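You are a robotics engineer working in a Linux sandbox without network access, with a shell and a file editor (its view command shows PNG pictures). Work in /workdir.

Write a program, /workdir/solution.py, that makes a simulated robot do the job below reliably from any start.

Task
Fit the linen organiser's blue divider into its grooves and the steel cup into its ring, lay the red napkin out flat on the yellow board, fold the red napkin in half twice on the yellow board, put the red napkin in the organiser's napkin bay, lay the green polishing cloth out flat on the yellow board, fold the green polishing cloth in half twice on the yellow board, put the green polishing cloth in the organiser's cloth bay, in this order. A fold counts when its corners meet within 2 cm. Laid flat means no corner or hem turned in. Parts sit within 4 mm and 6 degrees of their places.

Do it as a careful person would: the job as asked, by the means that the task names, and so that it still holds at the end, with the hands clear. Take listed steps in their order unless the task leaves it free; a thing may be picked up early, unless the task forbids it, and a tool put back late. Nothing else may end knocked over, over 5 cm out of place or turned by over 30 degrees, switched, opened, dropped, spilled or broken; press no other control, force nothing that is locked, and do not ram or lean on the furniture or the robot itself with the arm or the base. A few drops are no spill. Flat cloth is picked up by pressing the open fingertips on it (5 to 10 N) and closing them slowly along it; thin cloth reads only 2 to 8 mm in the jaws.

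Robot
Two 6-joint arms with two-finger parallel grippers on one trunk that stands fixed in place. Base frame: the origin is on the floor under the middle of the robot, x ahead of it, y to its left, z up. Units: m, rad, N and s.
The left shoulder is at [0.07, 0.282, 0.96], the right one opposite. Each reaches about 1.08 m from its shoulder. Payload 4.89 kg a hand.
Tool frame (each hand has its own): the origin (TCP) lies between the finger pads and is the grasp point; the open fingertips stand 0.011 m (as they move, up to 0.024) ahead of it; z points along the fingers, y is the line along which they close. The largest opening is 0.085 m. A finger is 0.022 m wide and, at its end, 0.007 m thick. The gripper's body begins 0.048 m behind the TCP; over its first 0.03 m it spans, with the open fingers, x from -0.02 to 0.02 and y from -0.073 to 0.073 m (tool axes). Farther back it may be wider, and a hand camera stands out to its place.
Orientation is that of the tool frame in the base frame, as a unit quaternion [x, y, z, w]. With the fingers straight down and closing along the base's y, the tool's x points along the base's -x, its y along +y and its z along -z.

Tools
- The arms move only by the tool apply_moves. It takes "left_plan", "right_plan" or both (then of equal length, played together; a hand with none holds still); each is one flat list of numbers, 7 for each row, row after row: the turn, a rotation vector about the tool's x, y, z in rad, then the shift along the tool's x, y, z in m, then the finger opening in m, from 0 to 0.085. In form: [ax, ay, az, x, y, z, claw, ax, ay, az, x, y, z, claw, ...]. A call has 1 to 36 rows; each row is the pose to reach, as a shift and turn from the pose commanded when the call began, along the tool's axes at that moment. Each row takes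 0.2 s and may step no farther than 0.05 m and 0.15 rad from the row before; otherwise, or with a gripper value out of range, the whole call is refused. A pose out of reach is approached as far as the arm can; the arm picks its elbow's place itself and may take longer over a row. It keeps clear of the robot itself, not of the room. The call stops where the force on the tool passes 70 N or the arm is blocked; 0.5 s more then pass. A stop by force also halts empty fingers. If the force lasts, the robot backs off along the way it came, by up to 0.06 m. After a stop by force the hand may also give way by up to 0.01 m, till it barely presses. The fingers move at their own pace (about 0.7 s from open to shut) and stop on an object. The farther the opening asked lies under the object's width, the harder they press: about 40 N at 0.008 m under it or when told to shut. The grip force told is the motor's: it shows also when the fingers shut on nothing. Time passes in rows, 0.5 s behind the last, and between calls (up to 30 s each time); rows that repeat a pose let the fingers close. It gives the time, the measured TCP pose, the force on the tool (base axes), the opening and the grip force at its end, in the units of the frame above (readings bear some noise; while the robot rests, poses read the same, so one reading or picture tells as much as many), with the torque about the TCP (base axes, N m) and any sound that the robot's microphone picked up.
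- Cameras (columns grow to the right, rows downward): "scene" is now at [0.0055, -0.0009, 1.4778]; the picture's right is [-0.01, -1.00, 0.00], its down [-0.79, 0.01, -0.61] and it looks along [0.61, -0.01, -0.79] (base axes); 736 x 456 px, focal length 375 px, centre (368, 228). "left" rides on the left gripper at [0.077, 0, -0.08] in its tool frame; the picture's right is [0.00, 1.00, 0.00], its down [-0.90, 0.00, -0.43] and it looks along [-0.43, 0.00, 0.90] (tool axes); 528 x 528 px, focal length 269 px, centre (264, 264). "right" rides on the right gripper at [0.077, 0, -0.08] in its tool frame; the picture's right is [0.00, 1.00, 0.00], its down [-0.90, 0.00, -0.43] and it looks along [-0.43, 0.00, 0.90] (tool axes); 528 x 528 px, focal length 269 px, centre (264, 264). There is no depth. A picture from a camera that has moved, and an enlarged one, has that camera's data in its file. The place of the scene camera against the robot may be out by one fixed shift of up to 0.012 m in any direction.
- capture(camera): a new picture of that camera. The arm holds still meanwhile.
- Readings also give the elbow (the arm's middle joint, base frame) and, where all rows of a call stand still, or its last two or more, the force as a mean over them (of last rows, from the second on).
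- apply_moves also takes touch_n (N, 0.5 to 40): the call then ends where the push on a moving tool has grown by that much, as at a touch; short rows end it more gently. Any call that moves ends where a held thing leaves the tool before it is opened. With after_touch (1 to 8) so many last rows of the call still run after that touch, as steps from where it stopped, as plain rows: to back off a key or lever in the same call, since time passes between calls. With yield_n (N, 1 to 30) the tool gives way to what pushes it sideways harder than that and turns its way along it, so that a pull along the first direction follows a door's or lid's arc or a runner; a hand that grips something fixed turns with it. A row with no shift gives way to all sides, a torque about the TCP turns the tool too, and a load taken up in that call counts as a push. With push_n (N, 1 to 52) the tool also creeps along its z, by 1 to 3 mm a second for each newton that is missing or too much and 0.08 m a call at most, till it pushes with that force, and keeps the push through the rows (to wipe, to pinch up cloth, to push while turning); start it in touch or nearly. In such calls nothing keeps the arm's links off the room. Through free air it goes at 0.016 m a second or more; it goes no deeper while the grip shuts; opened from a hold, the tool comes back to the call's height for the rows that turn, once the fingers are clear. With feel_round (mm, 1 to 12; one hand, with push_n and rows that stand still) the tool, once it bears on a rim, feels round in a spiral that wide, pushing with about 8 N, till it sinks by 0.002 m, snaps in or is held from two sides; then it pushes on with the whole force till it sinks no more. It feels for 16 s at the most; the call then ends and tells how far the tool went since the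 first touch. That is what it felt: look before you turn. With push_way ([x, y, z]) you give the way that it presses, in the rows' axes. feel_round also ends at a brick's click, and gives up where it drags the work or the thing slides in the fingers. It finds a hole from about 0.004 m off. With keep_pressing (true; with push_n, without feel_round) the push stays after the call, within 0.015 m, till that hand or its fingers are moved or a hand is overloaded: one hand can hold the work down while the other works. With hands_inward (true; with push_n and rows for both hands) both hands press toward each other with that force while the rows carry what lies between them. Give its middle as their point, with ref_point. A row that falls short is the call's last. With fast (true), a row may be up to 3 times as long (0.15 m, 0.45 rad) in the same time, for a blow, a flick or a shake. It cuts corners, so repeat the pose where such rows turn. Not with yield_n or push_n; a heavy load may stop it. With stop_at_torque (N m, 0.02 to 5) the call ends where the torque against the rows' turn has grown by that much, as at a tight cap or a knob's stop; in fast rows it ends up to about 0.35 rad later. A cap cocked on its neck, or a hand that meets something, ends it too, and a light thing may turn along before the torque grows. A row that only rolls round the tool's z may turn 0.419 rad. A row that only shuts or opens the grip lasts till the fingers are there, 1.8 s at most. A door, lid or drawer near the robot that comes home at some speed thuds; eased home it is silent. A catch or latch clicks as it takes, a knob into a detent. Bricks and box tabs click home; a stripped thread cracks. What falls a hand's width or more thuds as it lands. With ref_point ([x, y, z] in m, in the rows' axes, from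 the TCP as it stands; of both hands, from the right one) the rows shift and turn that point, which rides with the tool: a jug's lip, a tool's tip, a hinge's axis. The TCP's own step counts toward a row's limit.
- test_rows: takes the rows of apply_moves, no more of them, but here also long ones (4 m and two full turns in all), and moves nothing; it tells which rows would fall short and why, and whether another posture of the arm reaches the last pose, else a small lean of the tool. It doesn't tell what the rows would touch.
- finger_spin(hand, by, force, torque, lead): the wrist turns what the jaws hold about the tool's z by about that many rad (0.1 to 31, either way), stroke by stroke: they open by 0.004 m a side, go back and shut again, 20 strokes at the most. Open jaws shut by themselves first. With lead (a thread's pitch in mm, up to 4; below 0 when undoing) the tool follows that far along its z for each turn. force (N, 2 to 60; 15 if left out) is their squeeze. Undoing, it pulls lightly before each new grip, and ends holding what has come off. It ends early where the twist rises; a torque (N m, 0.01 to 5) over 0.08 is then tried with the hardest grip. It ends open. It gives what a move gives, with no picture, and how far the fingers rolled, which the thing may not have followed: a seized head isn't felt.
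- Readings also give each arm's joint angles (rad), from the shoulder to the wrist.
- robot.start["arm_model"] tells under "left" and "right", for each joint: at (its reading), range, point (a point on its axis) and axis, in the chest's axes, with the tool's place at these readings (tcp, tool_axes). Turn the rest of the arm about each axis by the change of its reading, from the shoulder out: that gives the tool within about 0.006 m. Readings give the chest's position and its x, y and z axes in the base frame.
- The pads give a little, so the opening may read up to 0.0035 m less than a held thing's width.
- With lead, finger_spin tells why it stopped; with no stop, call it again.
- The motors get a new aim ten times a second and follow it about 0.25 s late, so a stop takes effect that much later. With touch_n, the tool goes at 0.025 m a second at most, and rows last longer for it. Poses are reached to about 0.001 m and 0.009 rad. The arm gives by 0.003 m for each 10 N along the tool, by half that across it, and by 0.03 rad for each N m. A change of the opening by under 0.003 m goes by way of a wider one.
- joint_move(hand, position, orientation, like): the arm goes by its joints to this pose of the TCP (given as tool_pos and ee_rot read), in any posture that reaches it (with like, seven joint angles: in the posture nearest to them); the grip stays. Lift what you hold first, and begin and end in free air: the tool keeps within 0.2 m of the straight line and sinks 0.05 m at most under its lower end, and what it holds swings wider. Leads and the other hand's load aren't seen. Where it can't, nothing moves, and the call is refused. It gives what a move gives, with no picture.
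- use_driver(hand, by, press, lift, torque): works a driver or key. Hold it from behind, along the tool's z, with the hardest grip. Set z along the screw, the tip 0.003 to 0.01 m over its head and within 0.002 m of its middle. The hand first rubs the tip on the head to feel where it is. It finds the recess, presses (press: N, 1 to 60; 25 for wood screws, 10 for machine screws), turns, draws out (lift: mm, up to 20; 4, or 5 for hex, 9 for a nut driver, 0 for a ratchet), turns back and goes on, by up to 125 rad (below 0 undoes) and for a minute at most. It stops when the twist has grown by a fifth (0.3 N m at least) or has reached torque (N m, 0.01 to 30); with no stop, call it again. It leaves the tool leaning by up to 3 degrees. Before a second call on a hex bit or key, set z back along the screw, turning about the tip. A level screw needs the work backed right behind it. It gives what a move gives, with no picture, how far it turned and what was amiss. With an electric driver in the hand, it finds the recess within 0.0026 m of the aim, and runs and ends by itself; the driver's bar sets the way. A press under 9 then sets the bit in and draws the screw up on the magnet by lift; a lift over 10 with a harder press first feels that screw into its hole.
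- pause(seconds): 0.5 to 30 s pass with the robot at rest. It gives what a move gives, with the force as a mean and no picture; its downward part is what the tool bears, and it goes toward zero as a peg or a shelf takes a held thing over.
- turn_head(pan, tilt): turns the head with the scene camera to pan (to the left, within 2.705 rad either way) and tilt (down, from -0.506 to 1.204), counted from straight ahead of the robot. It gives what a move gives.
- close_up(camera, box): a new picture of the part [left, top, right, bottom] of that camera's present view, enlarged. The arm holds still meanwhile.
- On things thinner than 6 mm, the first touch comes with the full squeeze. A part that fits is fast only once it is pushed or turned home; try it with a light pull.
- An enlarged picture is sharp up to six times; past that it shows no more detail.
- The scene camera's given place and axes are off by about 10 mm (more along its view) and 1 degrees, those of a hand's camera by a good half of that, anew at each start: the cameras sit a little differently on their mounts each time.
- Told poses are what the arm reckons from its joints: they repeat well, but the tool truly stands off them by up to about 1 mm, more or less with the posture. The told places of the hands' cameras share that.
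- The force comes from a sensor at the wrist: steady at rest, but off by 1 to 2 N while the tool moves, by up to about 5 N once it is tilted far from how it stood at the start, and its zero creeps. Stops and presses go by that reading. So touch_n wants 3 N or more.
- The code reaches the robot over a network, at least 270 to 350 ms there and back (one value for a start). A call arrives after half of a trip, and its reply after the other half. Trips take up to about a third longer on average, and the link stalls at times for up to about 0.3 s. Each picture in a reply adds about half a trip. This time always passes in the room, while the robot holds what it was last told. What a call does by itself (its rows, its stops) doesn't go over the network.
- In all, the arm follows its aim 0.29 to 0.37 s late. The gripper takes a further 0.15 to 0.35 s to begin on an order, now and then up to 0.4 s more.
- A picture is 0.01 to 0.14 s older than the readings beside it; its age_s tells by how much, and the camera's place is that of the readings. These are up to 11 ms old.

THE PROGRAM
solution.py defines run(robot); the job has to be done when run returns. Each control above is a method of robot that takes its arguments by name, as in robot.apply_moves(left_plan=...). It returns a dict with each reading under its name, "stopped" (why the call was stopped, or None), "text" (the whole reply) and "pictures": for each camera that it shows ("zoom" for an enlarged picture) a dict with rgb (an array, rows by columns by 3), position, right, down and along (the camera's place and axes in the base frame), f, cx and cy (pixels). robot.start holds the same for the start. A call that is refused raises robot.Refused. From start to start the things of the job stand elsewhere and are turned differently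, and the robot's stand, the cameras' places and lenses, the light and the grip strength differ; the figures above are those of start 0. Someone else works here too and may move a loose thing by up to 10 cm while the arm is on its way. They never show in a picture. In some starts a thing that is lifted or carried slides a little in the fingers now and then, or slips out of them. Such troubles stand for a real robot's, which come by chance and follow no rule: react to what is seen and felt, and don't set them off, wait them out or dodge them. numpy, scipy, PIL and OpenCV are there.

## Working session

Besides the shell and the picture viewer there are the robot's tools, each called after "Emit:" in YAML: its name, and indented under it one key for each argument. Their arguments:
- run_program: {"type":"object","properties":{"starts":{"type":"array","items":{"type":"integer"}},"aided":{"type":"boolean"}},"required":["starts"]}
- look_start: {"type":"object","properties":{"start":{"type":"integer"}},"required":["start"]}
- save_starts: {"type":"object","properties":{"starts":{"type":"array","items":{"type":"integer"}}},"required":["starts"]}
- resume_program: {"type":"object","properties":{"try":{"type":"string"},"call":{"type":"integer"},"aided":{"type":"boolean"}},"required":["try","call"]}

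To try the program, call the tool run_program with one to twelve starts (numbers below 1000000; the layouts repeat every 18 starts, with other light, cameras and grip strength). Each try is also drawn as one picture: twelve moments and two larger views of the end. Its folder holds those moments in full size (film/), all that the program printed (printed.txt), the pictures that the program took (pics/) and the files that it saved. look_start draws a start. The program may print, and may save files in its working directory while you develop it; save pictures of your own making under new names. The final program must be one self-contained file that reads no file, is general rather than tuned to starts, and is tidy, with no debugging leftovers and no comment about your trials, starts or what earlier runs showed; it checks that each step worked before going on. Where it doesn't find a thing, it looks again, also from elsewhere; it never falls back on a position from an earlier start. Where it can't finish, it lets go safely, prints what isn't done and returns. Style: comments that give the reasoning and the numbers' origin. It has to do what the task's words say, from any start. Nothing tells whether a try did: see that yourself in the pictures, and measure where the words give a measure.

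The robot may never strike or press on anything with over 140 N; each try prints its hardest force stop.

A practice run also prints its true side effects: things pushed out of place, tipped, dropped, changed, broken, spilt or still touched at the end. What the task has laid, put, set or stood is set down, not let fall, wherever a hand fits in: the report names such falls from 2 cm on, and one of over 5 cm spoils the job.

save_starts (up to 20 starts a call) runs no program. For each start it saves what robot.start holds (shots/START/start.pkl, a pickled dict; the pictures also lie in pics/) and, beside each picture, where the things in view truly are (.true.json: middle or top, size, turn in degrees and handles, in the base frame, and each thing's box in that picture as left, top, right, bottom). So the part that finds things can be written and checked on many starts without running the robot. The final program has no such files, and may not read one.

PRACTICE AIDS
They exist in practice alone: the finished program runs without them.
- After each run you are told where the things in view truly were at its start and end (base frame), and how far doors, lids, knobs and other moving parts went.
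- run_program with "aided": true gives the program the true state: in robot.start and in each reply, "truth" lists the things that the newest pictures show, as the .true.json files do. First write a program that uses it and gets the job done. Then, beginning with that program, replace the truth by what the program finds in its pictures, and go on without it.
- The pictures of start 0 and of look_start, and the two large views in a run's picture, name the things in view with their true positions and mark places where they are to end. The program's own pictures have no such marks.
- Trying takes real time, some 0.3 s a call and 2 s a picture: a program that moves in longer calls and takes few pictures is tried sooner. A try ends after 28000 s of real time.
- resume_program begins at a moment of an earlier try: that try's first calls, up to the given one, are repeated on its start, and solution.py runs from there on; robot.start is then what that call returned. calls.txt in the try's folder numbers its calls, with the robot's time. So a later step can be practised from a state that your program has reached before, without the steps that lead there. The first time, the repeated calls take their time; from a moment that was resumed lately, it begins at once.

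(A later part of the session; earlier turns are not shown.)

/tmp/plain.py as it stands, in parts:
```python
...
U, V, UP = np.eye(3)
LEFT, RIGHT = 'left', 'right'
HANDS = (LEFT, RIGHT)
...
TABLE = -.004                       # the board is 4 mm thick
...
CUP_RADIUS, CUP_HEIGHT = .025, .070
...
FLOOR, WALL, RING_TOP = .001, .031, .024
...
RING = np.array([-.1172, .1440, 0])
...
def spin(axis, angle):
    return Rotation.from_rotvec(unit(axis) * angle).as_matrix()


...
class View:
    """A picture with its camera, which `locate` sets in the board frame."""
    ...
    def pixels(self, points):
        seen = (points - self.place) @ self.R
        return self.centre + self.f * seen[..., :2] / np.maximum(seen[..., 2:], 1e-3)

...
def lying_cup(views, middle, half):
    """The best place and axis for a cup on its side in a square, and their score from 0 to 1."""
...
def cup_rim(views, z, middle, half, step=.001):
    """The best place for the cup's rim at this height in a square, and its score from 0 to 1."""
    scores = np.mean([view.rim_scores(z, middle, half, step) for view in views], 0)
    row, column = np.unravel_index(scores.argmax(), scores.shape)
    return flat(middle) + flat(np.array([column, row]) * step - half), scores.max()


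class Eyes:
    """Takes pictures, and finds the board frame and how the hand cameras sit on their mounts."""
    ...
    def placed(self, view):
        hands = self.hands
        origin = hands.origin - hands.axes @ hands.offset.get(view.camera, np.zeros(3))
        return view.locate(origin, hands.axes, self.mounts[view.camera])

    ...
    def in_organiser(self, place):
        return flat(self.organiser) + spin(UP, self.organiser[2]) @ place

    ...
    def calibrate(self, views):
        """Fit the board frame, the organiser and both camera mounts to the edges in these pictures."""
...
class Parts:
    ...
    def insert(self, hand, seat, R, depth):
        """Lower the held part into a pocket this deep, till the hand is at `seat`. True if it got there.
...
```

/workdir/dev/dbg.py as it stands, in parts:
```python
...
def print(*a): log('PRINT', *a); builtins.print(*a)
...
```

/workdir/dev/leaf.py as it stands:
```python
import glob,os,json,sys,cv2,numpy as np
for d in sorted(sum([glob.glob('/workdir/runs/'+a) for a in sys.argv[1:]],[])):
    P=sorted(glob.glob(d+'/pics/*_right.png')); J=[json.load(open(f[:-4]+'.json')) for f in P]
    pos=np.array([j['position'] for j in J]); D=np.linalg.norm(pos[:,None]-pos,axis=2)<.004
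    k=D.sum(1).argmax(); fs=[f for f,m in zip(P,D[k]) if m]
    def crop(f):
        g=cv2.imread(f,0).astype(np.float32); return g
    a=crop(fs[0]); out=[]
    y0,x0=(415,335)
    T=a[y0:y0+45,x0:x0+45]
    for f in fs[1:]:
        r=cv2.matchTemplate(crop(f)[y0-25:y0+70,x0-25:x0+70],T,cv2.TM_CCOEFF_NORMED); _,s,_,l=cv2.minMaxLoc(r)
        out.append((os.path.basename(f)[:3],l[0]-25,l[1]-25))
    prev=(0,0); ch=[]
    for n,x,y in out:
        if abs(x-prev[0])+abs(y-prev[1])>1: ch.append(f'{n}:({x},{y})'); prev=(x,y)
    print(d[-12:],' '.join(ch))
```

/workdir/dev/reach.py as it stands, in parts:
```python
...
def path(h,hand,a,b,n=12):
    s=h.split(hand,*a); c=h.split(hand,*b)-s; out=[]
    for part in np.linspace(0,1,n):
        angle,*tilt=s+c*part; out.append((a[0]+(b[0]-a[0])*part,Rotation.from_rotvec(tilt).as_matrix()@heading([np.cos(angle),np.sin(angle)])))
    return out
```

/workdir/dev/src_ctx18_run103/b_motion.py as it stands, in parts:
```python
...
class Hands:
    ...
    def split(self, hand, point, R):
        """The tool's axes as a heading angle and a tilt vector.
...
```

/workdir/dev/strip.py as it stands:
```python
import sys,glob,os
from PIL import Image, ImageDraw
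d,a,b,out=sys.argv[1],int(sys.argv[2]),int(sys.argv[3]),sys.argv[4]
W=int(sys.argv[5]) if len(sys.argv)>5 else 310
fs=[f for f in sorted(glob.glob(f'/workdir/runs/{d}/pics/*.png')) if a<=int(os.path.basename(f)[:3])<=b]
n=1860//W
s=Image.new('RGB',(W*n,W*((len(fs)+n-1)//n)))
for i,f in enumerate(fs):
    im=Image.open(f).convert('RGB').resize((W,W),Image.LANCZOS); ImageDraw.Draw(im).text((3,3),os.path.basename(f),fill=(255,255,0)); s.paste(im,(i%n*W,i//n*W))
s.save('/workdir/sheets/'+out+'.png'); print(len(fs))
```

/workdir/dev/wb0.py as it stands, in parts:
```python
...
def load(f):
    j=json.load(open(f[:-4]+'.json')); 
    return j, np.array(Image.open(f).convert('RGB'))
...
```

Emit:
run_program:
  starts: [340,341,342,343,345,346,347,349,350,351,353,356]

```text
start 340: the program ran to its end; ended at 938 s after 362 calls; force stops 0; side effects: none; picture: runs/104_start340/film.png
truly, at the start (base frame, m): divider middle [0.761, 0.025, 0.773], turned -43.0 degrees; straw cup middle [0.657, 0.113, 0.775], turned 131.0 degrees; red napkin middle [0.361, 0.035, 0.739], its own corners [[0.179, 0.032, 0.733], [0.358, -0.141, 0.731], [0.534, 0.035, 0.741], [0.358, 0.208, 0.73]], 100% lying open; yellow board top [0.615, -0.116, 0.744], turned -45.0 degrees; organiser's napkin bay top [0.764, -0.335, 0.745], turned -45.0 degrees; green polishing cloth middle [0.511, 0.171, 0.741], its own corners [[0.32, 0.162, 0.739], [0.511, -0.013, 0.747], [0.692, 0.177, 0.741], [0.503, 0.351, 0.73]], 100% lying open; organiser's cloth bay top [0.887, -0.212, 0.745], turned -45.0 degrees; divider rest middle [0.761, 0.025, 0.75], turned -43.0 degrees; linen organiser middle [0.804, -0.253, 0.757], turned -45.0 degrees; measure leaflet middle [0.849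, 0.423, 0.873], turned 45.0 degrees; valve spring middle [0.898, 0.064, 0.763], turned 135.0 degrees; plunger middle [0.955, 0.12, 0.777], turned 135.0 degrees
truly, at the end (base frame, m): divider middle [0.826, -0.274, 0.772], turned -45.0 degrees; straw cup middle [0.846, -0.089, 0.78], turned 122.0 degrees; red napkin middle [0.757, -0.328, 0.748], its own corners [[0.848, -0.328, 0.746], [0.842, -0.331, 0.747], [0.835, -0.324, 0.751], [0.836, -0.32, 0.746]], 28% lying open; yellow board top [0.615, -0.116, 0.744], turned -45.0 degrees; organiser's napkin bay top [0.764, -0.335, 0.745], turned -45.0 degrees; green polishing cloth middle [0.891, -0.22, 0.75], its own corners [[0.89, -0.127, 0.748], [0.895, -0.134, 0.749], [0.889, -0.138, 0.75], [0.889, -0.133, 0.746]], 29% lying open; organiser's cloth bay top [0.887, -0.212, 0.745], turned -45.0 degrees; linen organiser middle [0.805, -0.253, 0.757], turned -45.0 degrees

start 341: the program ran to its end; ended at 941 s after 374 calls; force stops 0; side effects: none; picture: runs/104_start341/film.png
truly, at the start (base frame, m): divider middle [0.798, 0.194, 0.773], turned -47.0 degrees; straw cup middle [0.711, 0.286, 0.775], turned 142.0 degrees; red napkin middle [0.392, 0.211, 0.739], its own corners [[0.22, 0.205, 0.712], [0.387, 0.042, 0.718], [0.565, 0.206, 0.741], [0.395, 0.385, 0.732]], 100% lying open; yellow board top [0.651, 0.061, 0.744], turned -45.0 degrees; organiser's napkin bay top [0.799, -0.158, 0.745], turned -45.0 degrees; green polishing cloth middle [0.551, 0.351, 0.741], its own corners [[0.361, 0.326, 0.742], [0.567, 0.167, 0.747], [0.73, 0.373, 0.741], [0.532, 0.524, 0.717]], 100% lying open; organiser's cloth bay top [0.922, -0.035, 0.745], turned -45.0 degrees; measure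 leaflet middle [0.885, 0.6, 0.873], turned 45.0 degrees; divider rest middle [0.798, 0.194, 0.75], turned -47.0 degrees; valve spring middle [0.933, 0.24, 0.763], turned 135.0 degrees; plunger middle [0.99, 0.297, 0.777], turned 135.0 degrees; linen organiser middle [0.84, -0.076, 0.757], turned -45.0 degrees; drying board middle [0.993, 0.237, 0.756], turned 45.0 degrees
truly, at the end (base frame, m): divider middle [0.861, -0.096, 0.772], turned -45.0 degrees; straw cup middle [0.881, 0.089, 0.78], turned 151.0 degrees; red napkin middle [0.788, -0.154, 0.748], its own corners [[0.877, -0.162, 0.746], [0.873, -0.165, 0.747], [0.865, -0.158, 0.75], [0.866, -0.156, 0.746]], 28% lying open; yellow board top [0.651, 0.061, 0.744], turned -45.0 degrees; organiser's napkin bay top [0.799, -0.158, 0.745], turned -45.0 degrees; green polishing cloth middle [0.933, -0.039, 0.75], its own corners [[0.93, 0.053, 0.748], [0.935, 0.049, 0.75], [0.927, 0.044, 0.75], [0.931, 0.045, 0.746]], 30% lying open; organiser's cloth bay top [0.922, -0.035, 0.745], turned -45.0 degrees; linen organiser middle [0.84, -0.076, 0.757], turned -45.0 degrees

start 342: the program ran to its end; ended at 925 s after 363 calls; force stops 0; side effects: none; picture: runs/104_start342/film.png
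truly, at the start (base frame, m): divider middle [0.856, 0.049, 0.773], turned -47.0 degrees; straw cup middle [0.77, 0.16, 0.775], turned 129.0 degrees; red napkin middle [0.476, 0.061, 0.739], its own corners [[0.304, 0.094, 0.717], [0.448, -0.091, 0.698], [0.644, 0.02, 0.747], [0.512, 0.231, 0.741]], 100% lying open; yellow board top [0.721, -0.081, 0.744], turned -45.0 degrees; organiser's napkin bay top [0.87, -0.3, 0.745], turned -45.0 degrees; green polishing cloth middle [0.612, 0.219, 0.739], its own corners [[0.43, 0.203, 0.715], [0.611, 0.035, 0.745], [0.792, 0.225, 0.741], [0.616, 0.388, 0.709]], 100% lying open; organiser's cloth bay top [0.993, -0.177, 0.745], turned -45.0 degrees; measure leaflet middle [0.956, 0.459, 0.873], turned 45.0 degrees
truly, at the end (base frame, m): divider middle [0.931, -0.239, 0.772], turned -45.0 degrees; straw cup middle [0.952, -0.053, 0.78], turned 117.0 degrees; red napkin middle [0.86, -0.297, 0.748], its own corners [[0.95, -0.299, 0.747], [0.945, -0.302, 0.747], [0.935, -0.298, 0.751], [0.94, -0.294, 0.746]], 28% lying open; yellow board top [0.721, -0.081, 0.744], turned -45.0 degrees; organiser's napkin bay top [0.87, -0.3, 0.745], turned -45.0 degrees; green polishing cloth middle [0.999, -0.176, 0.749], its own corners [[0.993, -0.083, 0.748], [0.999, -0.09, 0.749], [0.99, -0.093, 0.751], [0.995, -0.09, 0.746]], 28% lying open; organiser's cloth bay top [0.993, -0.177, 0.745], turned -45.0 degrees; linen organiser middle [0.91, -0.217, 0.757], turned -45.0 degrees

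start 343: the program ran to its end; ended at 882 s after 345 calls; force stops 0; side effects: none; picture: runs/104_start343/film.png
truly, at the start (base frame, m): divider middle [0.868, 0.121, 0.773], turned -43.0 degrees; straw cup middle [0.769, 0.215, 0.775], turned 140.0 degrees; red napkin middle [0.487, 0.099, 0.738], its own corners [[0.322, 0.108, 0.701], [0.502, -0.064, 0.709], [0.659, 0.104, 0.745], [0.476, 0.273, 0.741]], 96% lying open; yellow board top [0.721, -0.01, 0.744], turned -45.0 degrees; organiser's napkin bay top [0.87, -0.229, 0.745], turned -45.0 degrees; green polishing cloth middle [0.625, 0.293, 0.74], its own corners [[0.435, 0.277, 0.734], [0.632, 0.109, 0.747], [0.806, 0.306, 0.741], [0.618, 0.464, 0.711]], 100% lying open; organiser's cloth bay top [0.993, -0.106, 0.745], turned -45.0 degrees; measure leaflet middle [0.956, 0.529, 0.873], turned 45.0 degrees; divider rest middle [0.868, 0.121, 0.75], turned -43.0 degrees; linen organiser middle [0.91, -0.147, 0.757], turned -45.0 degrees
truly, at the end (base frame, m): divider middle [0.931, -0.168, 0.772], turned -45.0 degrees; straw cup middle [0.951, 0.017, 0.78], turned 145.0 degrees; red napkin middle [0.861, -0.222, 0.749], its own corners [[0.949, -0.224, 0.747], [0.947, -0.229, 0.748], [0.942, -0.223, 0.749], [0.94, -0.222, 0.746]], 29% lying open; yellow board top [0.721, -0.01, 0.744], turned -45.0 degrees; organiser's napkin bay top [0.87, -0.229, 0.745], turned -45.0 degrees; green polishing cloth middle [1.001, -0.112, 0.75], its own corners [[0.994, -0.02, 0.747], [1.001, -0.026, 0.749], [0.993, -0.027, 0.75], [0.997, -0.033, 0.746]], 27% lying open; organiser's cloth bay top [0.993, -0.106, 0.745], turned -45.0 degrees; linen organiser middle [0.91, -0.147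, 0.757], turned -45.0 degrees

start 345: the program ran to its end; ended at 900 s after 354 calls; force stops 0; side effects: none; picture: runs/104_start345/film.png
truly, at the start (base frame, m): divider middle [0.796, 0.122, 0.773], turned -44.0 degrees; straw cup middle [0.684, 0.228, 0.775], turned 147.0 degrees; red napkin middle [0.421, 0.115, 0.74], its own corners [[0.251, 0.095, 0.709], [0.443, -0.061, 0.74], [0.592, 0.143, 0.746], [0.39, 0.287, 0.74]], 100% lying open; yellow board top [0.651, -0.01, 0.744], turned -45.0 degrees; organiser's napkin bay top [0.799, -0.229, 0.745], turned -45.0 degrees; green polishing cloth middle [0.553, 0.311, 0.738], its own corners [[0.377, 0.292, 0.707], [0.549, 0.128, 0.742], [0.733, 0.314, 0.741], [0.562, 0.476, 0.703]], 98% lying open; organiser's cloth bay top [0.922, -0.106, 0.745], turned -45.0 degrees; linen organiser middle [0.84, -0.147, 0.757], turned -45.0 degrees; divider rest middle [0.796, 0.122, 0.75], turned -44.0 degrees
truly, at the end (base frame, m): divider middle [0.861, -0.167, 0.772], turned -45.0 degrees; straw cup middle [0.882, 0.018, 0.78], turned 152.0 degrees; red napkin middle [0.792, -0.221, 0.749], its own corners [[0.881, -0.22, 0.747], [0.878, -0.229, 0.748], [0.872, -0.222, 0.751], [0.871, -0.217, 0.746]], 29% lying open; yellow board top [0.651, -0.01, 0.744], turned -45.0 degrees; organiser's napkin bay top [0.799, -0.229, 0.745], turned -45.0 degrees; green polishing cloth middle [0.933, -0.114, 0.751], its own corners [[0.93, -0.022, 0.746], [0.935, -0.025, 0.748], [0.927, -0.027, 0.749], [0.939, -0.039, 0.746]], 27% lying open; organiser's cloth bay top [0.922, -0.106, 0.745], turned -45.0 degrees; linen organiser middle [0.84, -0.147, 0.757], turned -45.0 degrees

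start 346: the program ran to its end; ended at 905 s after 344 calls; force stops 0; side effects: none; picture: runs/104_start346/film.png
truly, at the start (base frame, m): divider middle [0.794, 0.06, 0.773], turned -46.0 degrees; straw cup middle [0.697, 0.147, 0.775], turned 146.0 degrees; red napkin middle [0.44, 0.053, 0.741], its own corners [[0.257, 0.052, 0.741], [0.434, -0.124, 0.74], [0.614, 0.053, 0.745], [0.437, 0.228, 0.741]], 100% lying open; yellow board top [0.651, -0.081, 0.744], turned -45.0 degrees; organiser's napkin bay top [0.799, -0.3, 0.745], turned -45.0 degrees; green polishing cloth middle [0.549, 0.229, 0.739], its own corners [[0.387, 0.23, 0.69], [0.514, 0.048, 0.741], [0.727, 0.202, 0.741], [0.571, 0.402, 0.718]], 99% lying open; organiser's cloth bay top [0.922, -0.177, 0.745], turned -45.0 degrees; linen organiser middle [0.84, -0.217, 0.757], turned -45.0 degrees; measure leaflet middle [0.885, 0.459, 0.873], turned 45.0 degrees; divider rest middle [0.794, 0.06, 0.75], turned -46.0 degrees
truly, at the end (base frame, m): divider middle [0.861, -0.239, 0.772], turned -45.0 degrees; straw cup middle [0.881, -0.054, 0.78], turned 134.0 degrees; red napkin middle [0.791, -0.292, 0.749], its own corners [[0.879, -0.29, 0.747], [0.875, -0.296, 0.748], [0.869, -0.289, 0.749], [0.871, -0.286, 0.746]], 28% lying open; yellow board top [0.651, -0.081, 0.744], turned -45.0 degrees; organiser's napkin bay top [0.799, -0.3, 0.745], turned -45.0 degrees; green polishing cloth middle [0.932, -0.184, 0.749], its own corners [[0.931, -0.093, 0.748], [0.934, -0.098, 0.749], [0.927, -0.1, 0.75], [0.932, -0.1, 0.746]], 28% lying open; organiser's cloth bay top [0.922, -0.177, 0.745], turned -45.0 degrees; linen organiser middle [0.84, -0.217, 0.757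], turned -45.0 degrees

start 347: the program ran to its end; ended at 945 s after 380 calls; force stops 0; side effects: none; picture: runs/104_start347/film.png
truly, at the start (base frame, m): divider middle [0.833, -0.058, 0.773], turned -44.0 degrees; straw cup middle [0.792, 0.057, 0.775], turned -61.0 degrees; red napkin middle [0.436, -0.057, 0.739], its own corners [[0.256, -0.037, 0.73], [0.433, -0.208, 0.694], [0.607, -0.079, 0.748], [0.452, 0.116, 0.741]], 100% lying open; yellow board top [0.686, -0.187, 0.744], turned -45.0 degrees; organiser's napkin bay top [0.834, -0.406, 0.745], turned -45.0 degrees; green polishing cloth middle [0.574, 0.106, 0.74], its own corners [[0.385, 0.086, 0.733], [0.585, -0.077, 0.747], [0.754, 0.123, 0.741], [0.567, 0.275, 0.708]], 100% lying open; organiser's cloth bay top [0.957, -0.283, 0.745], turned -45.0 degrees; linen organiser middle [0.875, -0.324, 0.757], turned -45.0 degrees; measure leaflet middle [0.92, 0.353, 0.873], turned 45.0 degrees; divider rest middle [0.833, -0.058, 0.75], turned -44.0 degrees
truly, at the end (base frame, m): divider middle [0.897, -0.344, 0.772], turned -45.0 degrees; straw cup middle [0.918, -0.16, 0.78], turned -77.0 degrees; red napkin middle [0.828, -0.4, 0.749], its own corners [[0.915, -0.397, 0.746], [0.913, -0.403, 0.747], [0.908, -0.399, 0.752], [0.906, -0.391, 0.746]], 28% lying open; yellow board top [0.686, -0.187, 0.744], turned -45.0 degrees; organiser's napkin bay top [0.835, -0.406, 0.745], turned -45.0 degrees; green polishing cloth middle [0.97, -0.285, 0.749], its own corners [[0.968, -0.194, 0.748], [0.974, -0.198, 0.749], [0.964, -0.201, 0.751], [0.969, -0.201, 0.746]], 28% lying open; organiser's cloth bay top [0.958, -0.283, 0.745], turned -45.0 degrees;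 linen organiser middle [0.876, -0.323, 0.757], turned -45.0 degrees

start 349: the program ran to its end; ended at 942 s after 373 calls; force stops 0; side effects: none; picture: runs/104_start349/film.png
truly, at the start (base frame, m): divider middle [0.829, -0.052, 0.773], turned -42.0 degrees; straw cup middle [0.739, 0.035, 0.775], turned 137.0 degrees; red napkin middle [0.437, -0.04, 0.739], its own corners [[0.266, -0.015, 0.711], [0.409, -0.199, 0.705], [0.606, -0.074, 0.749], [0.467, 0.133, 0.741]], 100% lying open; yellow board top [0.686, -0.187, 0.744], turned -45.0 degrees; organiser's napkin bay top [0.834, -0.406, 0.745], turned -45.0 degrees; green polishing cloth middle [0.591, 0.119, 0.74], its own corners [[0.413, 0.13, 0.707], [0.561, -0.063, 0.742], [0.771, 0.095, 0.741], [0.61, 0.292, 0.717]], 100% lying open; organiser's cloth bay top [0.957, -0.283, 0.745], turned -45.0 degrees; divider rest middle [0.829, -0.052, 0.75], turned -42.0 degrees
truly, at the end (base frame, m): divider middle [0.897, -0.345, 0.772], turned -45.0 degrees; straw cup middle [0.917, -0.158, 0.78], turned 129.0 degrees; red napkin middle [0.827, -0.402, 0.748], its own corners [[0.918, -0.402, 0.747], [0.91, -0.406, 0.748], [0.902, -0.401, 0.75], [0.909, -0.401, 0.746]], 28% lying open; yellow board top [0.686, -0.187, 0.744], turned -45.0 degrees; organiser's napkin bay top [0.834, -0.406, 0.745], turned -45.0 degrees; green polishing cloth middle [0.966, -0.293, 0.75], its own corners [[0.961, -0.203, 0.748], [0.967, -0.207, 0.749], [0.961, -0.207, 0.75], [0.964, -0.21, 0.746]], 28% lying open; organiser's cloth bay top [0.957, -0.283, 0.745], turned -45.0 degrees; linen organiser middle [0.875, -0.323, 0.757], turned -45.0 degrees

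start 350: the program ran to its end; ended at 917 s after 355 calls; force stops 0; side effects: none; picture: runs/104_start350/film.png
truly, at the start (base frame, m): divider middle [0.911, 0.092, 0.773], turned -51.0 degrees; straw cup middle [0.788, 0.189, 0.775], turned 136.0 degrees; red napkin middle [0.517, 0.116, 0.74], its own corners [[0.341, 0.119, 0.717], [0.5, -0.06, 0.739], [0.69, 0.106, 0.741], [0.527, 0.288, 0.729]], 100% lying open; yellow board top [0.757, -0.045, 0.744], turned -45.0 degrees; organiser's napkin bay top [0.905, -0.264, 0.745], turned -45.0 degrees; green polishing cloth middle [0.656, 0.266, 0.739], its own corners [[0.473, 0.259, 0.716], [0.647, 0.082, 0.742], [0.837, 0.263, 0.741], [0.666, 0.436, 0.71]], 100% lying open; organiser's cloth bay top [1.028, -0.141, 0.745], turned -45.0 degrees; measure leaflet middle [0.991, 0.494, 0.873], turned 45.0 degrees
truly, at the end (base frame, m): divider middle [0.967, -0.203, 0.772], turned -45.0 degrees; straw cup middle [0.987, -0.017, 0.78], turned 126.0 degrees; red napkin middle [0.894, -0.259, 0.748], its own corners [[0.984, -0.26, 0.746], [0.979, -0.266, 0.747], [0.973, -0.261, 0.75], [0.973, -0.257, 0.746]], 29% lying open; yellow board top [0.757, -0.045, 0.744], turned -45.0 degrees; organiser's napkin bay top [0.905, -0.264, 0.745], turned -45.0 degrees; green polishing cloth middle [1.041, -0.141, 0.752], its own corners [[1.036, -0.05, 0.747], [1.041, -0.054, 0.749], [1.035, -0.06, 0.751], [1.042, -0.062, 0.746]], 26% lying open; organiser's cloth bay top [1.028, -0.141, 0.745], turned -45.0 degrees; linen organiser middle [0.946, -0.182, 0.757], turned -45.0 degrees

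start 351: the program ran to its end; ended at 908 s after 346 calls; force stops 0; side effects: none; picture: runs/104_start351/film.png
truly, at the start (base frame, m): divider middle [0.881, 0.128, 0.773], turned -49.0 degrees; straw cup middle [0.762, 0.244, 0.775], turned 134.0 degrees; red napkin middle [0.473, 0.136, 0.74], its own corners [[0.292, 0.144, 0.733], [0.462, -0.035, 0.721], [0.646, 0.126, 0.746], [0.481, 0.31, 0.736]], 100% lying open; yellow board top [0.721, -0.01, 0.744], turned -45.0 degrees; organiser's napkin bay top [0.87, -0.229, 0.745], turned -45.0 degrees; green polishing cloth middle [0.612, 0.293, 0.739], its own corners [[0.424, 0.276, 0.73], [0.62, 0.11, 0.745], [0.792, 0.307, 0.741], [0.611, 0.458, 0.703]], 99% lying open; organiser's cloth bay top [0.993, -0.106, 0.745], turned -45.0 degrees; measure leaflet middle [0.956, 0.529, 0.873], turned 45.0 degrees
truly, at the end (base frame, m): divider middle [0.932, -0.169, 0.772], turned -45.0 degrees; straw cup middle [0.95, 0.016, 0.78], turned 138.0 degrees; red napkin middle [0.861, -0.223, 0.748], its own corners [[0.951, -0.225, 0.747], [0.945, -0.227, 0.748], [0.937, -0.222, 0.752], [0.941, -0.223, 0.746]], 28% lying open; yellow board top [0.721, -0.01, 0.744], turned -45.0 degrees; organiser's napkin bay top [0.87, -0.23, 0.745], turned -45.0 degrees; green polishing cloth middle [0.999, -0.112, 0.749], its own corners [[0.992, -0.019, 0.748], [0.995, -0.025, 0.749], [0.989, -0.03, 0.75], [0.995, -0.028, 0.746]], 28% lying open; organiser's cloth bay top [0.993, -0.107, 0.745], turned -45.0 degrees; linen organiser middle [0.911, -0.147, 0.757], turned -45.0 degrees

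start 353: the program ran to its end; ended at 907 s after 349 calls; force stops 0; side effects: none; picture: runs/104_start353/film.png
truly, at the start (base frame, m): divider middle [0.793, -0.017, 0.773], turned -44.0 degrees; straw cup middle [0.706, 0.089, 0.775], turned 134.0 degrees; red napkin middle [0.441, -0.019, 0.741], its own corners [[0.259, -0.011, 0.741], [0.426, -0.196, 0.739], [0.615, -0.029, 0.745], [0.447, 0.156, 0.741]], 100% lying open; yellow board top [0.651, -0.151, 0.744], turned -45.0 degrees; organiser's napkin bay top [0.799, -0.371, 0.745], turned -45.0 degrees; green polishing cloth middle [0.555, 0.155, 0.74], its own corners [[0.375, 0.159, 0.711], [0.534, -0.028, 0.742], [0.734, 0.139, 0.741], [0.565, 0.329, 0.718]], 100% lying open; organiser's cloth bay top [0.922, -0.247, 0.745], turned -45.0 degrees; linen organiser middle [0.84, -0.288, 0.757], turned -45.0 degrees; divider rest middle [0.793, -0.017, 0.75], turned -44.0 degrees
truly, at the end (base frame, m): divider middle [0.862, -0.309, 0.772], turned -45.0 degrees; straw cup middle [0.882, -0.124, 0.78], turned 122.0 degrees; red napkin middle [0.794, -0.364, 0.749], its own corners [[0.882, -0.364, 0.747], [0.881, -0.37, 0.748], [0.876, -0.364, 0.749], [0.872, -0.36, 0.746]], 28% lying open; yellow board top [0.651, -0.151, 0.744], turned -45.0 degrees; organiser's napkin bay top [0.799, -0.371, 0.745], turned -45.0 degrees; green polishing cloth middle [0.924, -0.25, 0.749], its own corners [[0.92, -0.157, 0.748], [0.923, -0.161, 0.749], [0.915, -0.167, 0.751], [0.922, -0.165, 0.746]], 27% lying open; organiser's cloth bay top [0.922, -0.248, 0.745], turned -45.0 degrees; linen organiser middle [0.84, -0.288, 0.757], turned -45.0 degrees

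start 356: the program ran to its end; ended at 780 s after 328 calls; force stops 0; side effects: none; picture: runs/104_start356/film.png
truly, at the start (base frame, m): divider middle [0.866, 0.052, 0.773], turned -47.0 degrees; straw cup middle [0.788, 0.214, 0.775], turned -17.0 degrees; red napkin middle [0.467, 0.05, 0.738], its own corners [[0.296, 0.069, 0.71], [0.47, -0.106, 0.698], [0.638, 0.038, 0.747], [0.473, 0.224, 0.74]], 98% lying open; yellow board top [0.721, -0.081, 0.744], turned -45.0 degrees; organiser's napkin bay top [0.87, -0.3, 0.745], turned -45.0 degrees; green polishing cloth middle [0.609, 0.184, 0.741], its own corners [[0.419, 0.199, 0.738], [0.585, 0.0, 0.746], [0.789, 0.166, 0.741], [0.623, 0.366, 0.741]], 100% lying open; organiser's cloth bay top [0.993, -0.177, 0.745], turned -45.0 degrees; linen organiser middle [0.91, -0.217, 0.757], turned -45.0 degrees
truly, at the end (base frame, m): divider middle [0.932, -0.241, 0.772], turned -45.0 degrees; straw cup middle [0.81, 0.197, 0.765], turned 41.0 degrees; red napkin middle [0.467, 0.05, 0.738], its own corners [[0.296, 0.069, 0.71], [0.47, -0.106, 0.698], [0.638, 0.038, 0.747], [0.473, 0.224, 0.74]], 98% lying open; yellow board top [0.721, -0.081, 0.744], turned -45.0 degrees; organiser's napkin bay top [0.87, -0.301, 0.745], turned -45.0 degrees; green polishing cloth middle [0.609, 0.184, 0.741], its own corners [[0.419, 0.199, 0.738], [0.585, 0.0, 0.746], [0.789, 0.166, 0.741], [0.623, 0.366, 0.741]], 100% lying open; organiser's cloth bay top [0.993, -0.178, 0.745], turned -45.0 degrees; linen organiser middle [0.91, -0.219, 0.757], turned -45.0 degrees
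Stopped: the cup would not go into its ring. Not done: fit the cup, lay out the red napkin, fold the red napkin once, fold the red napkin again, put the red napkin in its bay, lay out the green cloth, fold the green cloth once, fold the green cloth again, put the green cloth in its bay.
```

```bash
cd /workdir; cat > /tmp/m104.py <<'E'
import numpy as np
D={
340:([.826,-.274],[.846,-.089],[.805,-.253],[[0.848,-0.328,0.746],[0.842,-0.331,0.747],[0.835,-0.324,0.751],[0.836,-0.32,0.746]],[[0.89,-0.127,0.748],[0.895,-0.134,0.749],[0.889,-0.138,0.75],[0.889,-0.133,0.746]]),
341:([.861,-.096],[.881,.089],[.84,-.076],[[0.877,-0.162,0.746],[0.873,-0.165,0.747],[0.865,-0.158,0.75],[0.866,-0.156,0.746]],[[0.93,0.053,0.748],[0.935,0.049,0.75],[0.927,0.044,0.75],[0.931,0.045,0.746]]),
342:([.931,-.239],[.952,-.053],[.91,-.217],[[0.95,-0.299,0.747],[0.945,-0.302,0.747],[0.935,-0.298,0.751],[0.94,-0.294,0.746]],[[0.993,-0.083,0.748],[0.999,-0.09,0.749],[0.99,-0.093,0.751],[0.995,-0.09,0.746]]),
343:([.931,-.168],[.951,.017],[.91,-.147],[[0.949,-0.224,0.747],[0.947,-0.229,0.748],[0.942,-0.223,0.749],[0.94,-0.222,0.746]],[[0.994,-0.02,0.747],[1.001,-0.026,0.749],[0.993,-0.027,0.75],[0.997,-0.033,0.746]]),
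345:([.861,-.167],[.882,.018],[.84,-.147],[[0.881,-0.22,0.747],[0.878,-0.229,0.748],[0.872,-0.222,0.751],[0.871,-0.217,0.746]],[[0.93,-0.022,0.746],[0.935,-0.025,0.748],[0.927,-0.027,0.749],[0.939,-0.039,0.746]]),
346:([.861,-.239],[.881,-.054],[.84,-.217],[[0.879,-0.29,0.747],[0.875,-0.296,0.748],[0.869,-0.289,0.749],[0.871,-0.286,0.746]],[[0.931,-0.093,0.748],[0.934,-0.098,0.749],[0.927,-0.1,0.75],[0.932,-0.1,0.746]]),
347:([.897,-.344],[.918,-.16],[.876,-.323],[[0.915,-0.397,0.746],[0.913,-0.403,0.747],[0.908,-0.399,0.752],[0.906,-0.391,0.746]],[[0.968,-0.194,0.748],[0.974,-0.198,0.749],[0.964,-0.201,0.751],[0.969,-0.201,0.746]]),
349:([.897,-.345],[.917,-.158],[.875,-.323],[[0.918,-0.402,0.747],[0.91,-0.406,0.748],[0.902,-0.401,0.75],[0.909,-0.401,0.746]],[[0.961,-0.203,0.748],[0.967,-0.207,0.749],[0.961,-0.207,0.75],[0.964,-0.21,0.746]]),
350:([.967,-.203],[.987,-.017],[.946,-.182],[[0.984,-0.26,0.746],[0.979,-0.266,0.747],[0.973,-0.261,0.75],[0.973,-0.257,0.746]],[[1.036,-0.05,0.747],[1.041,-0.054,0.749],[1.035,-0.06,0.751],[1.042,-0.062,0.746]]),
351:([.932,-.169],[.95,.016],[.911,-.147],[[0.951,-0.225,0.747],[0.945,-0.227,0.748],[0.937,-0.222,0.752],[0.941,-0.223,0.746]],[[0.992,-0.019,0.748],[0.995,-0.025,0.749],[0.989,-0.03,0.75],[0.995,-0.028,0.746]]),
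353:([.862,-.309],[.882,-.124],[.84,-.288],[[0.882,-0.364,0.747],[0.881,-0.37,0.748],[0.876,-0.364,0.749],[0.872,-0.36,0.746]],[[0.92,-0.157,0.748],[0.923,-0.161,0.749],[0.915,-0.167,0.751],[0.922,-0.165,0.746]]),
}
sp=lambda c:np.linalg.norm(np.array(c)[:,None]-np.array(c),axis=2).max()*1000
for k,(d,c,o,r,g) in D.items():
    o=np.array(o); board=o-[.1895,-.137]
    print(k,'div %.1f cup %.1f red %.0f green %.1f'%(np.linalg.norm(d-board-[.210,-.158])*1000,np.linalg.norm(c-board-[.230,.027])*1000,sp(r),sp(g)))
E
python3 /tmp/m104.py; python3 dev/leaf.py '104_start3[45][0-35-9]' 2>&1 | cut -c1-160 | grep -v 356; python3 - <<'E'
import glob,os
for d in sorted(glob.glob('/workdir/runs/104_start*')):
    fs=sorted(glob.glob(d+'/pics/*.png'))
    print(d[-3:],''.join(os.path.basename(f).split('_')[1][0].upper() for f in fs))
E
python3 dev/strip.py 104_start356 85 260 s356 232
```

```text
340 div 0.5 cup 0.5 red 14 green 11.2
341 div 1.1 cup 1.1 red 13 green 9.7
342 div 1.1 cup 1.5 red 16 green 10.9
343 div 0.5 cup 0.5 red 10 green 13.4
345 div 1.1 cup 1.8 red 14 green 19.2
346 div 1.1 cup 1.1 red 11 green 8.3
347 div 0.5 cup 1.8 red 14 green 10.6
349 div 1.8 cup 1.8 red 16 green 7.9
350 div 0.5 cup 1.1 red 12 green 13.5
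351 div 1.1 cup 1.8 red 15 green 11.6
353 div 1.5 cup 1.5 red 14 green 11.6
104_start340 224:(1,-1) 254:(-1,0) 306:(0,-1) 325:(1,0) 376:(0,-1)
104_start341 212:(-1,-3) 242:(-2,-1) 258:(0,-3) 272:(-3,-2) 285:(1,-2) 330:(-1,-3) 336:(0,-1) 343:(-1,-3) 365:(-1,-6) 381:(-2,-4) 393:(-1,-3)
104_start342 223:(0,-2) 239:(0,0) 265:(1,-1) 305:(1,1) 312:(0,0) 375:(-1,1) 388:(1,0)
104_start343 186:(-3,-2) 192:(-4,-3) 245:(-3,-1) 305:(-5,-3) 311:(-2,0) 334:(-1,-4) 350:(-4,-3) 363:(-3,-1) 375:(-2,-2)
104_start345 196:(-2,0) 203:(2,1) 226:(0,0) 242:(1,-1) 255:(-2,0) 309:(0,-1) 344:(-1,1) 373:(2,1) 385:(-2,0)
104_start346 192:(-2,0) 216:(1,0) 232:(-2,0) 246:(-1,1) 259:(-2,2) 299:(-1,0) 305:(-3,-1) 312:(0,0) 334:(-2,-1) 350:(0,0) 363:(-3,1) 376:(0,-1)
104_start347 182:(3,2) 206:(1,1) 222:(3,2) 229:(1,1) 242:(2,2) 255:(3,0) 296:(1,2) 302:(2,3) 308:(2,1) 337:(2,4) 353:(2,2) 372:(4,3) 418:(3,4)
104_start349 218:(-2,2) 224:(0,1) 247:(-2,2) 264:(0,1) 277:(-1,0) 290:(-2,1) 393:(-1,3) 406:(1,2) 412:(0,1)
104_start350 198:(0,-3) 251:(1,-2) 309:(0,-1) 386:(1,-3) 392:(-1,-1)
104_start351 195:(-2,1) 225:(-1,0) 300:(-3,-1) 307:(-1,0) 364:(-2,-1) 377:(-1,-2) 383:(-3,-1)
104_start353 192:(1,-2) 216:(1,-4) 232:(2,-1) 245:(-1,-1) 259:(0,0) 298:(1,-2) 340:(0,-1) 381:(2,-3) 387:(1,-2)
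340 LRSSRRRRRRLLLLLLLRRRLLLLLRRRRRRRRLLLLRRRLRRRRRRRRRLLLLRRRRLRRRRRRRRRRR
341 LRSSRRRRRRLLLLLLLLLLLLLLLRRRLLLLLRRRLLRRRLLLLRRRLRRRRRRRRRLLLLLRRRLRRRRRRRRRR
342 LRSSRRRRRRLLLLLLLRRRLLLLLRRRRRRRRLLLLRRRLRRRRRRRRRLLLRRRRLRRRRRRRRRRR
343 LRSSRRRRRRLLLLLLLLLLLLLLLRRRLLRRRLLLLRRRLRRRRRRRRRLLLRRRLRRRRRRRRRR
345 LRSSRRRRRRLLLLLLLRRRLLLLLRRRLLRRRLLLLRRRLRRRRRRRRRLLLRRRLRRRRRRRRRR
346 LRSSRRRRRRLLLLLLLRRRLLLLLRRRRRRRRLLLLRRRLRRRRRRRRRLLLRRRLRRRRRRRRRR
347 LRSSRRRRRRLLLLLLLRRRLLRRRRRRRRLLLLRRRLRRRRRRRRRRLLLRRRRLRRRRRRRRRRRRRRR
349 LRSSRRRRRRLLLLLLLRRRLLLLLRRRRLLLLRRRRRRRRLLLLRRRLRRRRRRRRRLLLRRRLRRRRRRRRRR
350 LRSSRRRRRRLLLLLLLLLLLLLLLRRRRRRRRLLLLRRRLRRRRRRRRRLLLLRRRRLRRRRRRRRRR
351 LRSSRRRRRRLLLLLLLLLLLLLLLRRRLLRRRLLLLRRRLRRRRRRRRRLLLRRRLRRRRRRRRRR
353 LRSSRRRRRRLLLLLLLRRRLLLLLRRRRRRRRLLLLRRRLRRRRRRRRRLLLLRRRRLRRRRRRRRRR
356 LRSSRRRRRRLLLLLLLRRRLLLLLLLRRRRRRLLLLRRRRRRLLLLRRRRRRLLLLRRRRRRLLLLRRRRRRLLLLRRRRRRLLLLRRRRRRLLLLRRRRRRLLLLRRRRRR
54
```

View /workdir/sheets/s356.png

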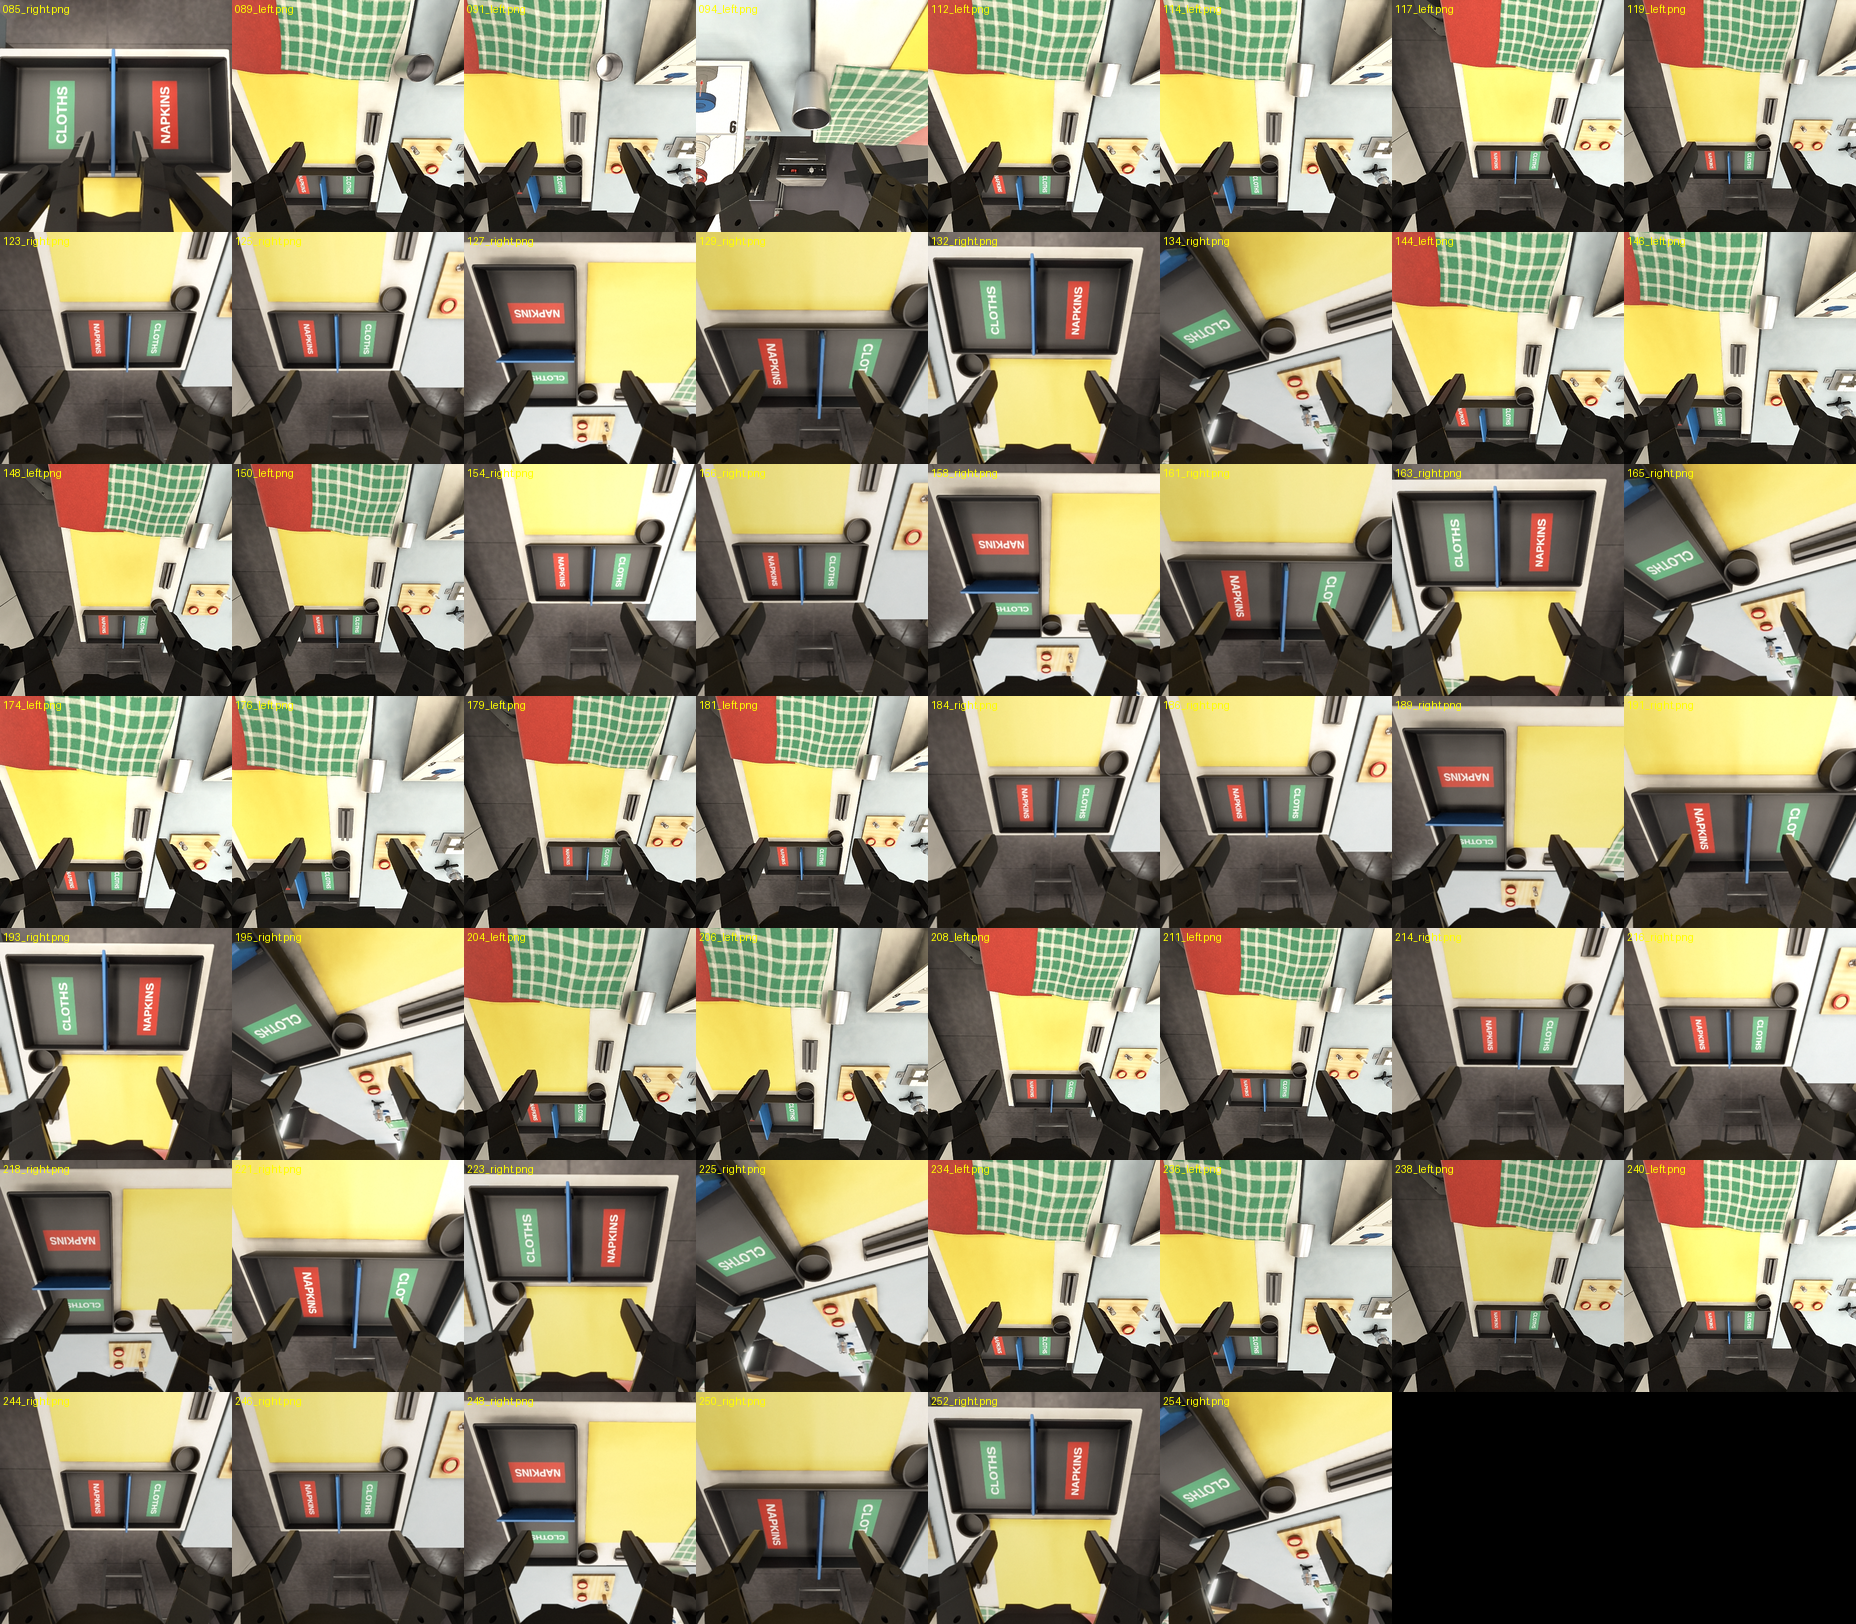

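```bash
cd /workdir; cp solution.py /tmp/plain.py; cp solution.py dev/solution_run104.py; cp -r dev/src dev/src_ctx18_run104; cat > dev/cup9.py <<'E'
import sys,glob,os,json,types,numpy as np
sys.path.insert(0,'/tmp'); import plain; from plain import *
from PIL import Image
from multiprocessing import Pool
B={0:(.721,-.081),1:(.721,-.01),2:(.686,-.045),3:(.651,-.01),4:(.651,-.081),5:(.686,-.187),6:(.651,.061),7:(.686,-.187),8:(.757,-.045),9:(.721,-.01),10:(.721,.061),11:(.651,-.151),12:(.651,-.01),13:(.686,.025),14:(.721,-.081),15:(.651,-.01),16:(.615,-.116),17:(.651,.061)}
def pic(f):
    p=json.load(open(f[:-4]+'.json')); p['rgb']=np.array(Image.open(f).convert('RGB')); return p
def setup(d):
    n=int(d.split('start')[1]); P=sorted(glob.glob(d+'/pics/*.png'))
    h=types.SimpleNamespace(origin=np.r_[B[n%18],.744],axes=spin(UP,-np.pi/4),offset={k:np.zeros(3) for k in HANDS},robot=types.SimpleNamespace(start={'pictures':{c:pic(d+f'/pics/000_{c}.png') for c in (LEFT,RIGHT,'scene')}}))
    e=Eyes(h)
    def view(f):
        c=f.split('_')[-1][:-4]; return e.placed(View(c,pic(f),e.gains[c]))
    e.calibrate([view(f) for f in P[4:16]])
    return e,view,P
ST=(((-.11,.17),.14),((-.1,.05),.25),((.18,.05),.18))
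if __name__=='__main__':
  d='/workdir/runs/104_start356'; e,view,P=setup(d); np.set_printoptions(precision=3,suppress=True)
  print('true',(np.array([.81,.197,.765])-e.hands.origin)@e.hands.axes,'ring',e.in_organiser(RING))
  for (m,half),ns in zip(ST*2,(('112_left','114_left'),('117_left','119_left'),('123_right','125_right'),('144_left','146_left'),('148_left','150_left'),('154_right','156_right'))):
    vs=[view(f'{d}/pics/{n}.png') for n in ns]
    print(ns,'rim',cup_rim(vs,TABLE+CUP_HEIGHT,m,half),'lying',lying_cup(vs,m,half))
  vs=[view(f'{d}/pics/{n}.png') for n in ('112_left','114_left')]
  print('local',lying_cup(vs,(-.134,.26),.02),[lying_cup([v],(-.134,.26),.02) for v in vs])
  v=view(d+'/pics/134_right.png'); print(cup_rim([v],FLOOR+CUP_HEIGHT,e.in_organiser(RING),.03,.0004))
  im=Image.new('RGB',(1200,600))
  for i,v in enumerate(vs):
    x,y=v.pixels(np.array([-.134,.26,.02])); im.paste(Image.fromarray(v.rgb).crop((int(x)-60,int(y)-60,int(x)+60,int(y)+60)).resize((600,600),Image.BICUBIC),(600*i,0))
  im.save('/workdir/sheets/chk.png')
E
cd dev; time python3 cup9.py
```

```text
true [-0.135  0.261  0.021] ring [0.143 0.181 0.   ]
('112_left', '114_left') rim (array([-0.233,  0.159,  0.   ]), np.float32(0.42403555)) lying (array([-0.134,  0.258,  0.   ]), array([1., 0., 0.]), np.float64(0.24326227140346499))
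('117_left', '119_left') rim (array([0.108, 0.169, 0.   ]), np.float32(0.4232663)) lying (array([-0.134,  0.252,  0.   ]), array([1., 0., 0.]), np.float64(0.2753398996174522))
('123_right', '125_right') rim (array([0.14 , 0.155, 0.   ]), np.float32(0.7730986)) lying (array([0.136, 0.162, 0.   ]), array([0.383, 0.924, 0.   ]), np.float64(0.2530287681125356))
('144_left', '146_left') rim (array([-0.233,  0.159,  0.   ]), np.float32(0.42406952)) lying (array([-0.134,  0.254,  0.   ]), array([-0.991,  0.131,  0.   ]), np.float64(0.2389799893785027))
('148_left', '150_left') rim (array([0.108, 0.169, 0.   ]), np.float32(0.43704548)) lying (array([-0.134,  0.256,  0.   ]), array([-0.991,  0.131,  0.   ]), np.float64(0.27701806489356884))
('154_right', '156_right') rim (array([0.139, 0.156, 0.   ]), np.float32(0.7752144)) lying (array([0.136, 0.162, 0.   ]), array([0.383, 0.924, 0.   ]), np.float64(0.26227227174035134))
local (array([-0.134,  0.256,  0.   ]), array([-0.991,  0.131,  0.   ]), np.float64(0.271766673408428)) [(array([-0.134,  0.256,  0.   ]), array([-0.991,  0.131,  0.   ]), np.float64(0.2636532371967872)), (array([-0.134,  0.256,  0.   ]), array([-0.991,  0.131,  0.   ]), np.float64(0.27988010962006876))]
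(array([0.13 , 0.151, 0.   ]), np.float32(0.3615291))
real	0m12.147s
user	0m12.955s
sys	0m0.414s
```

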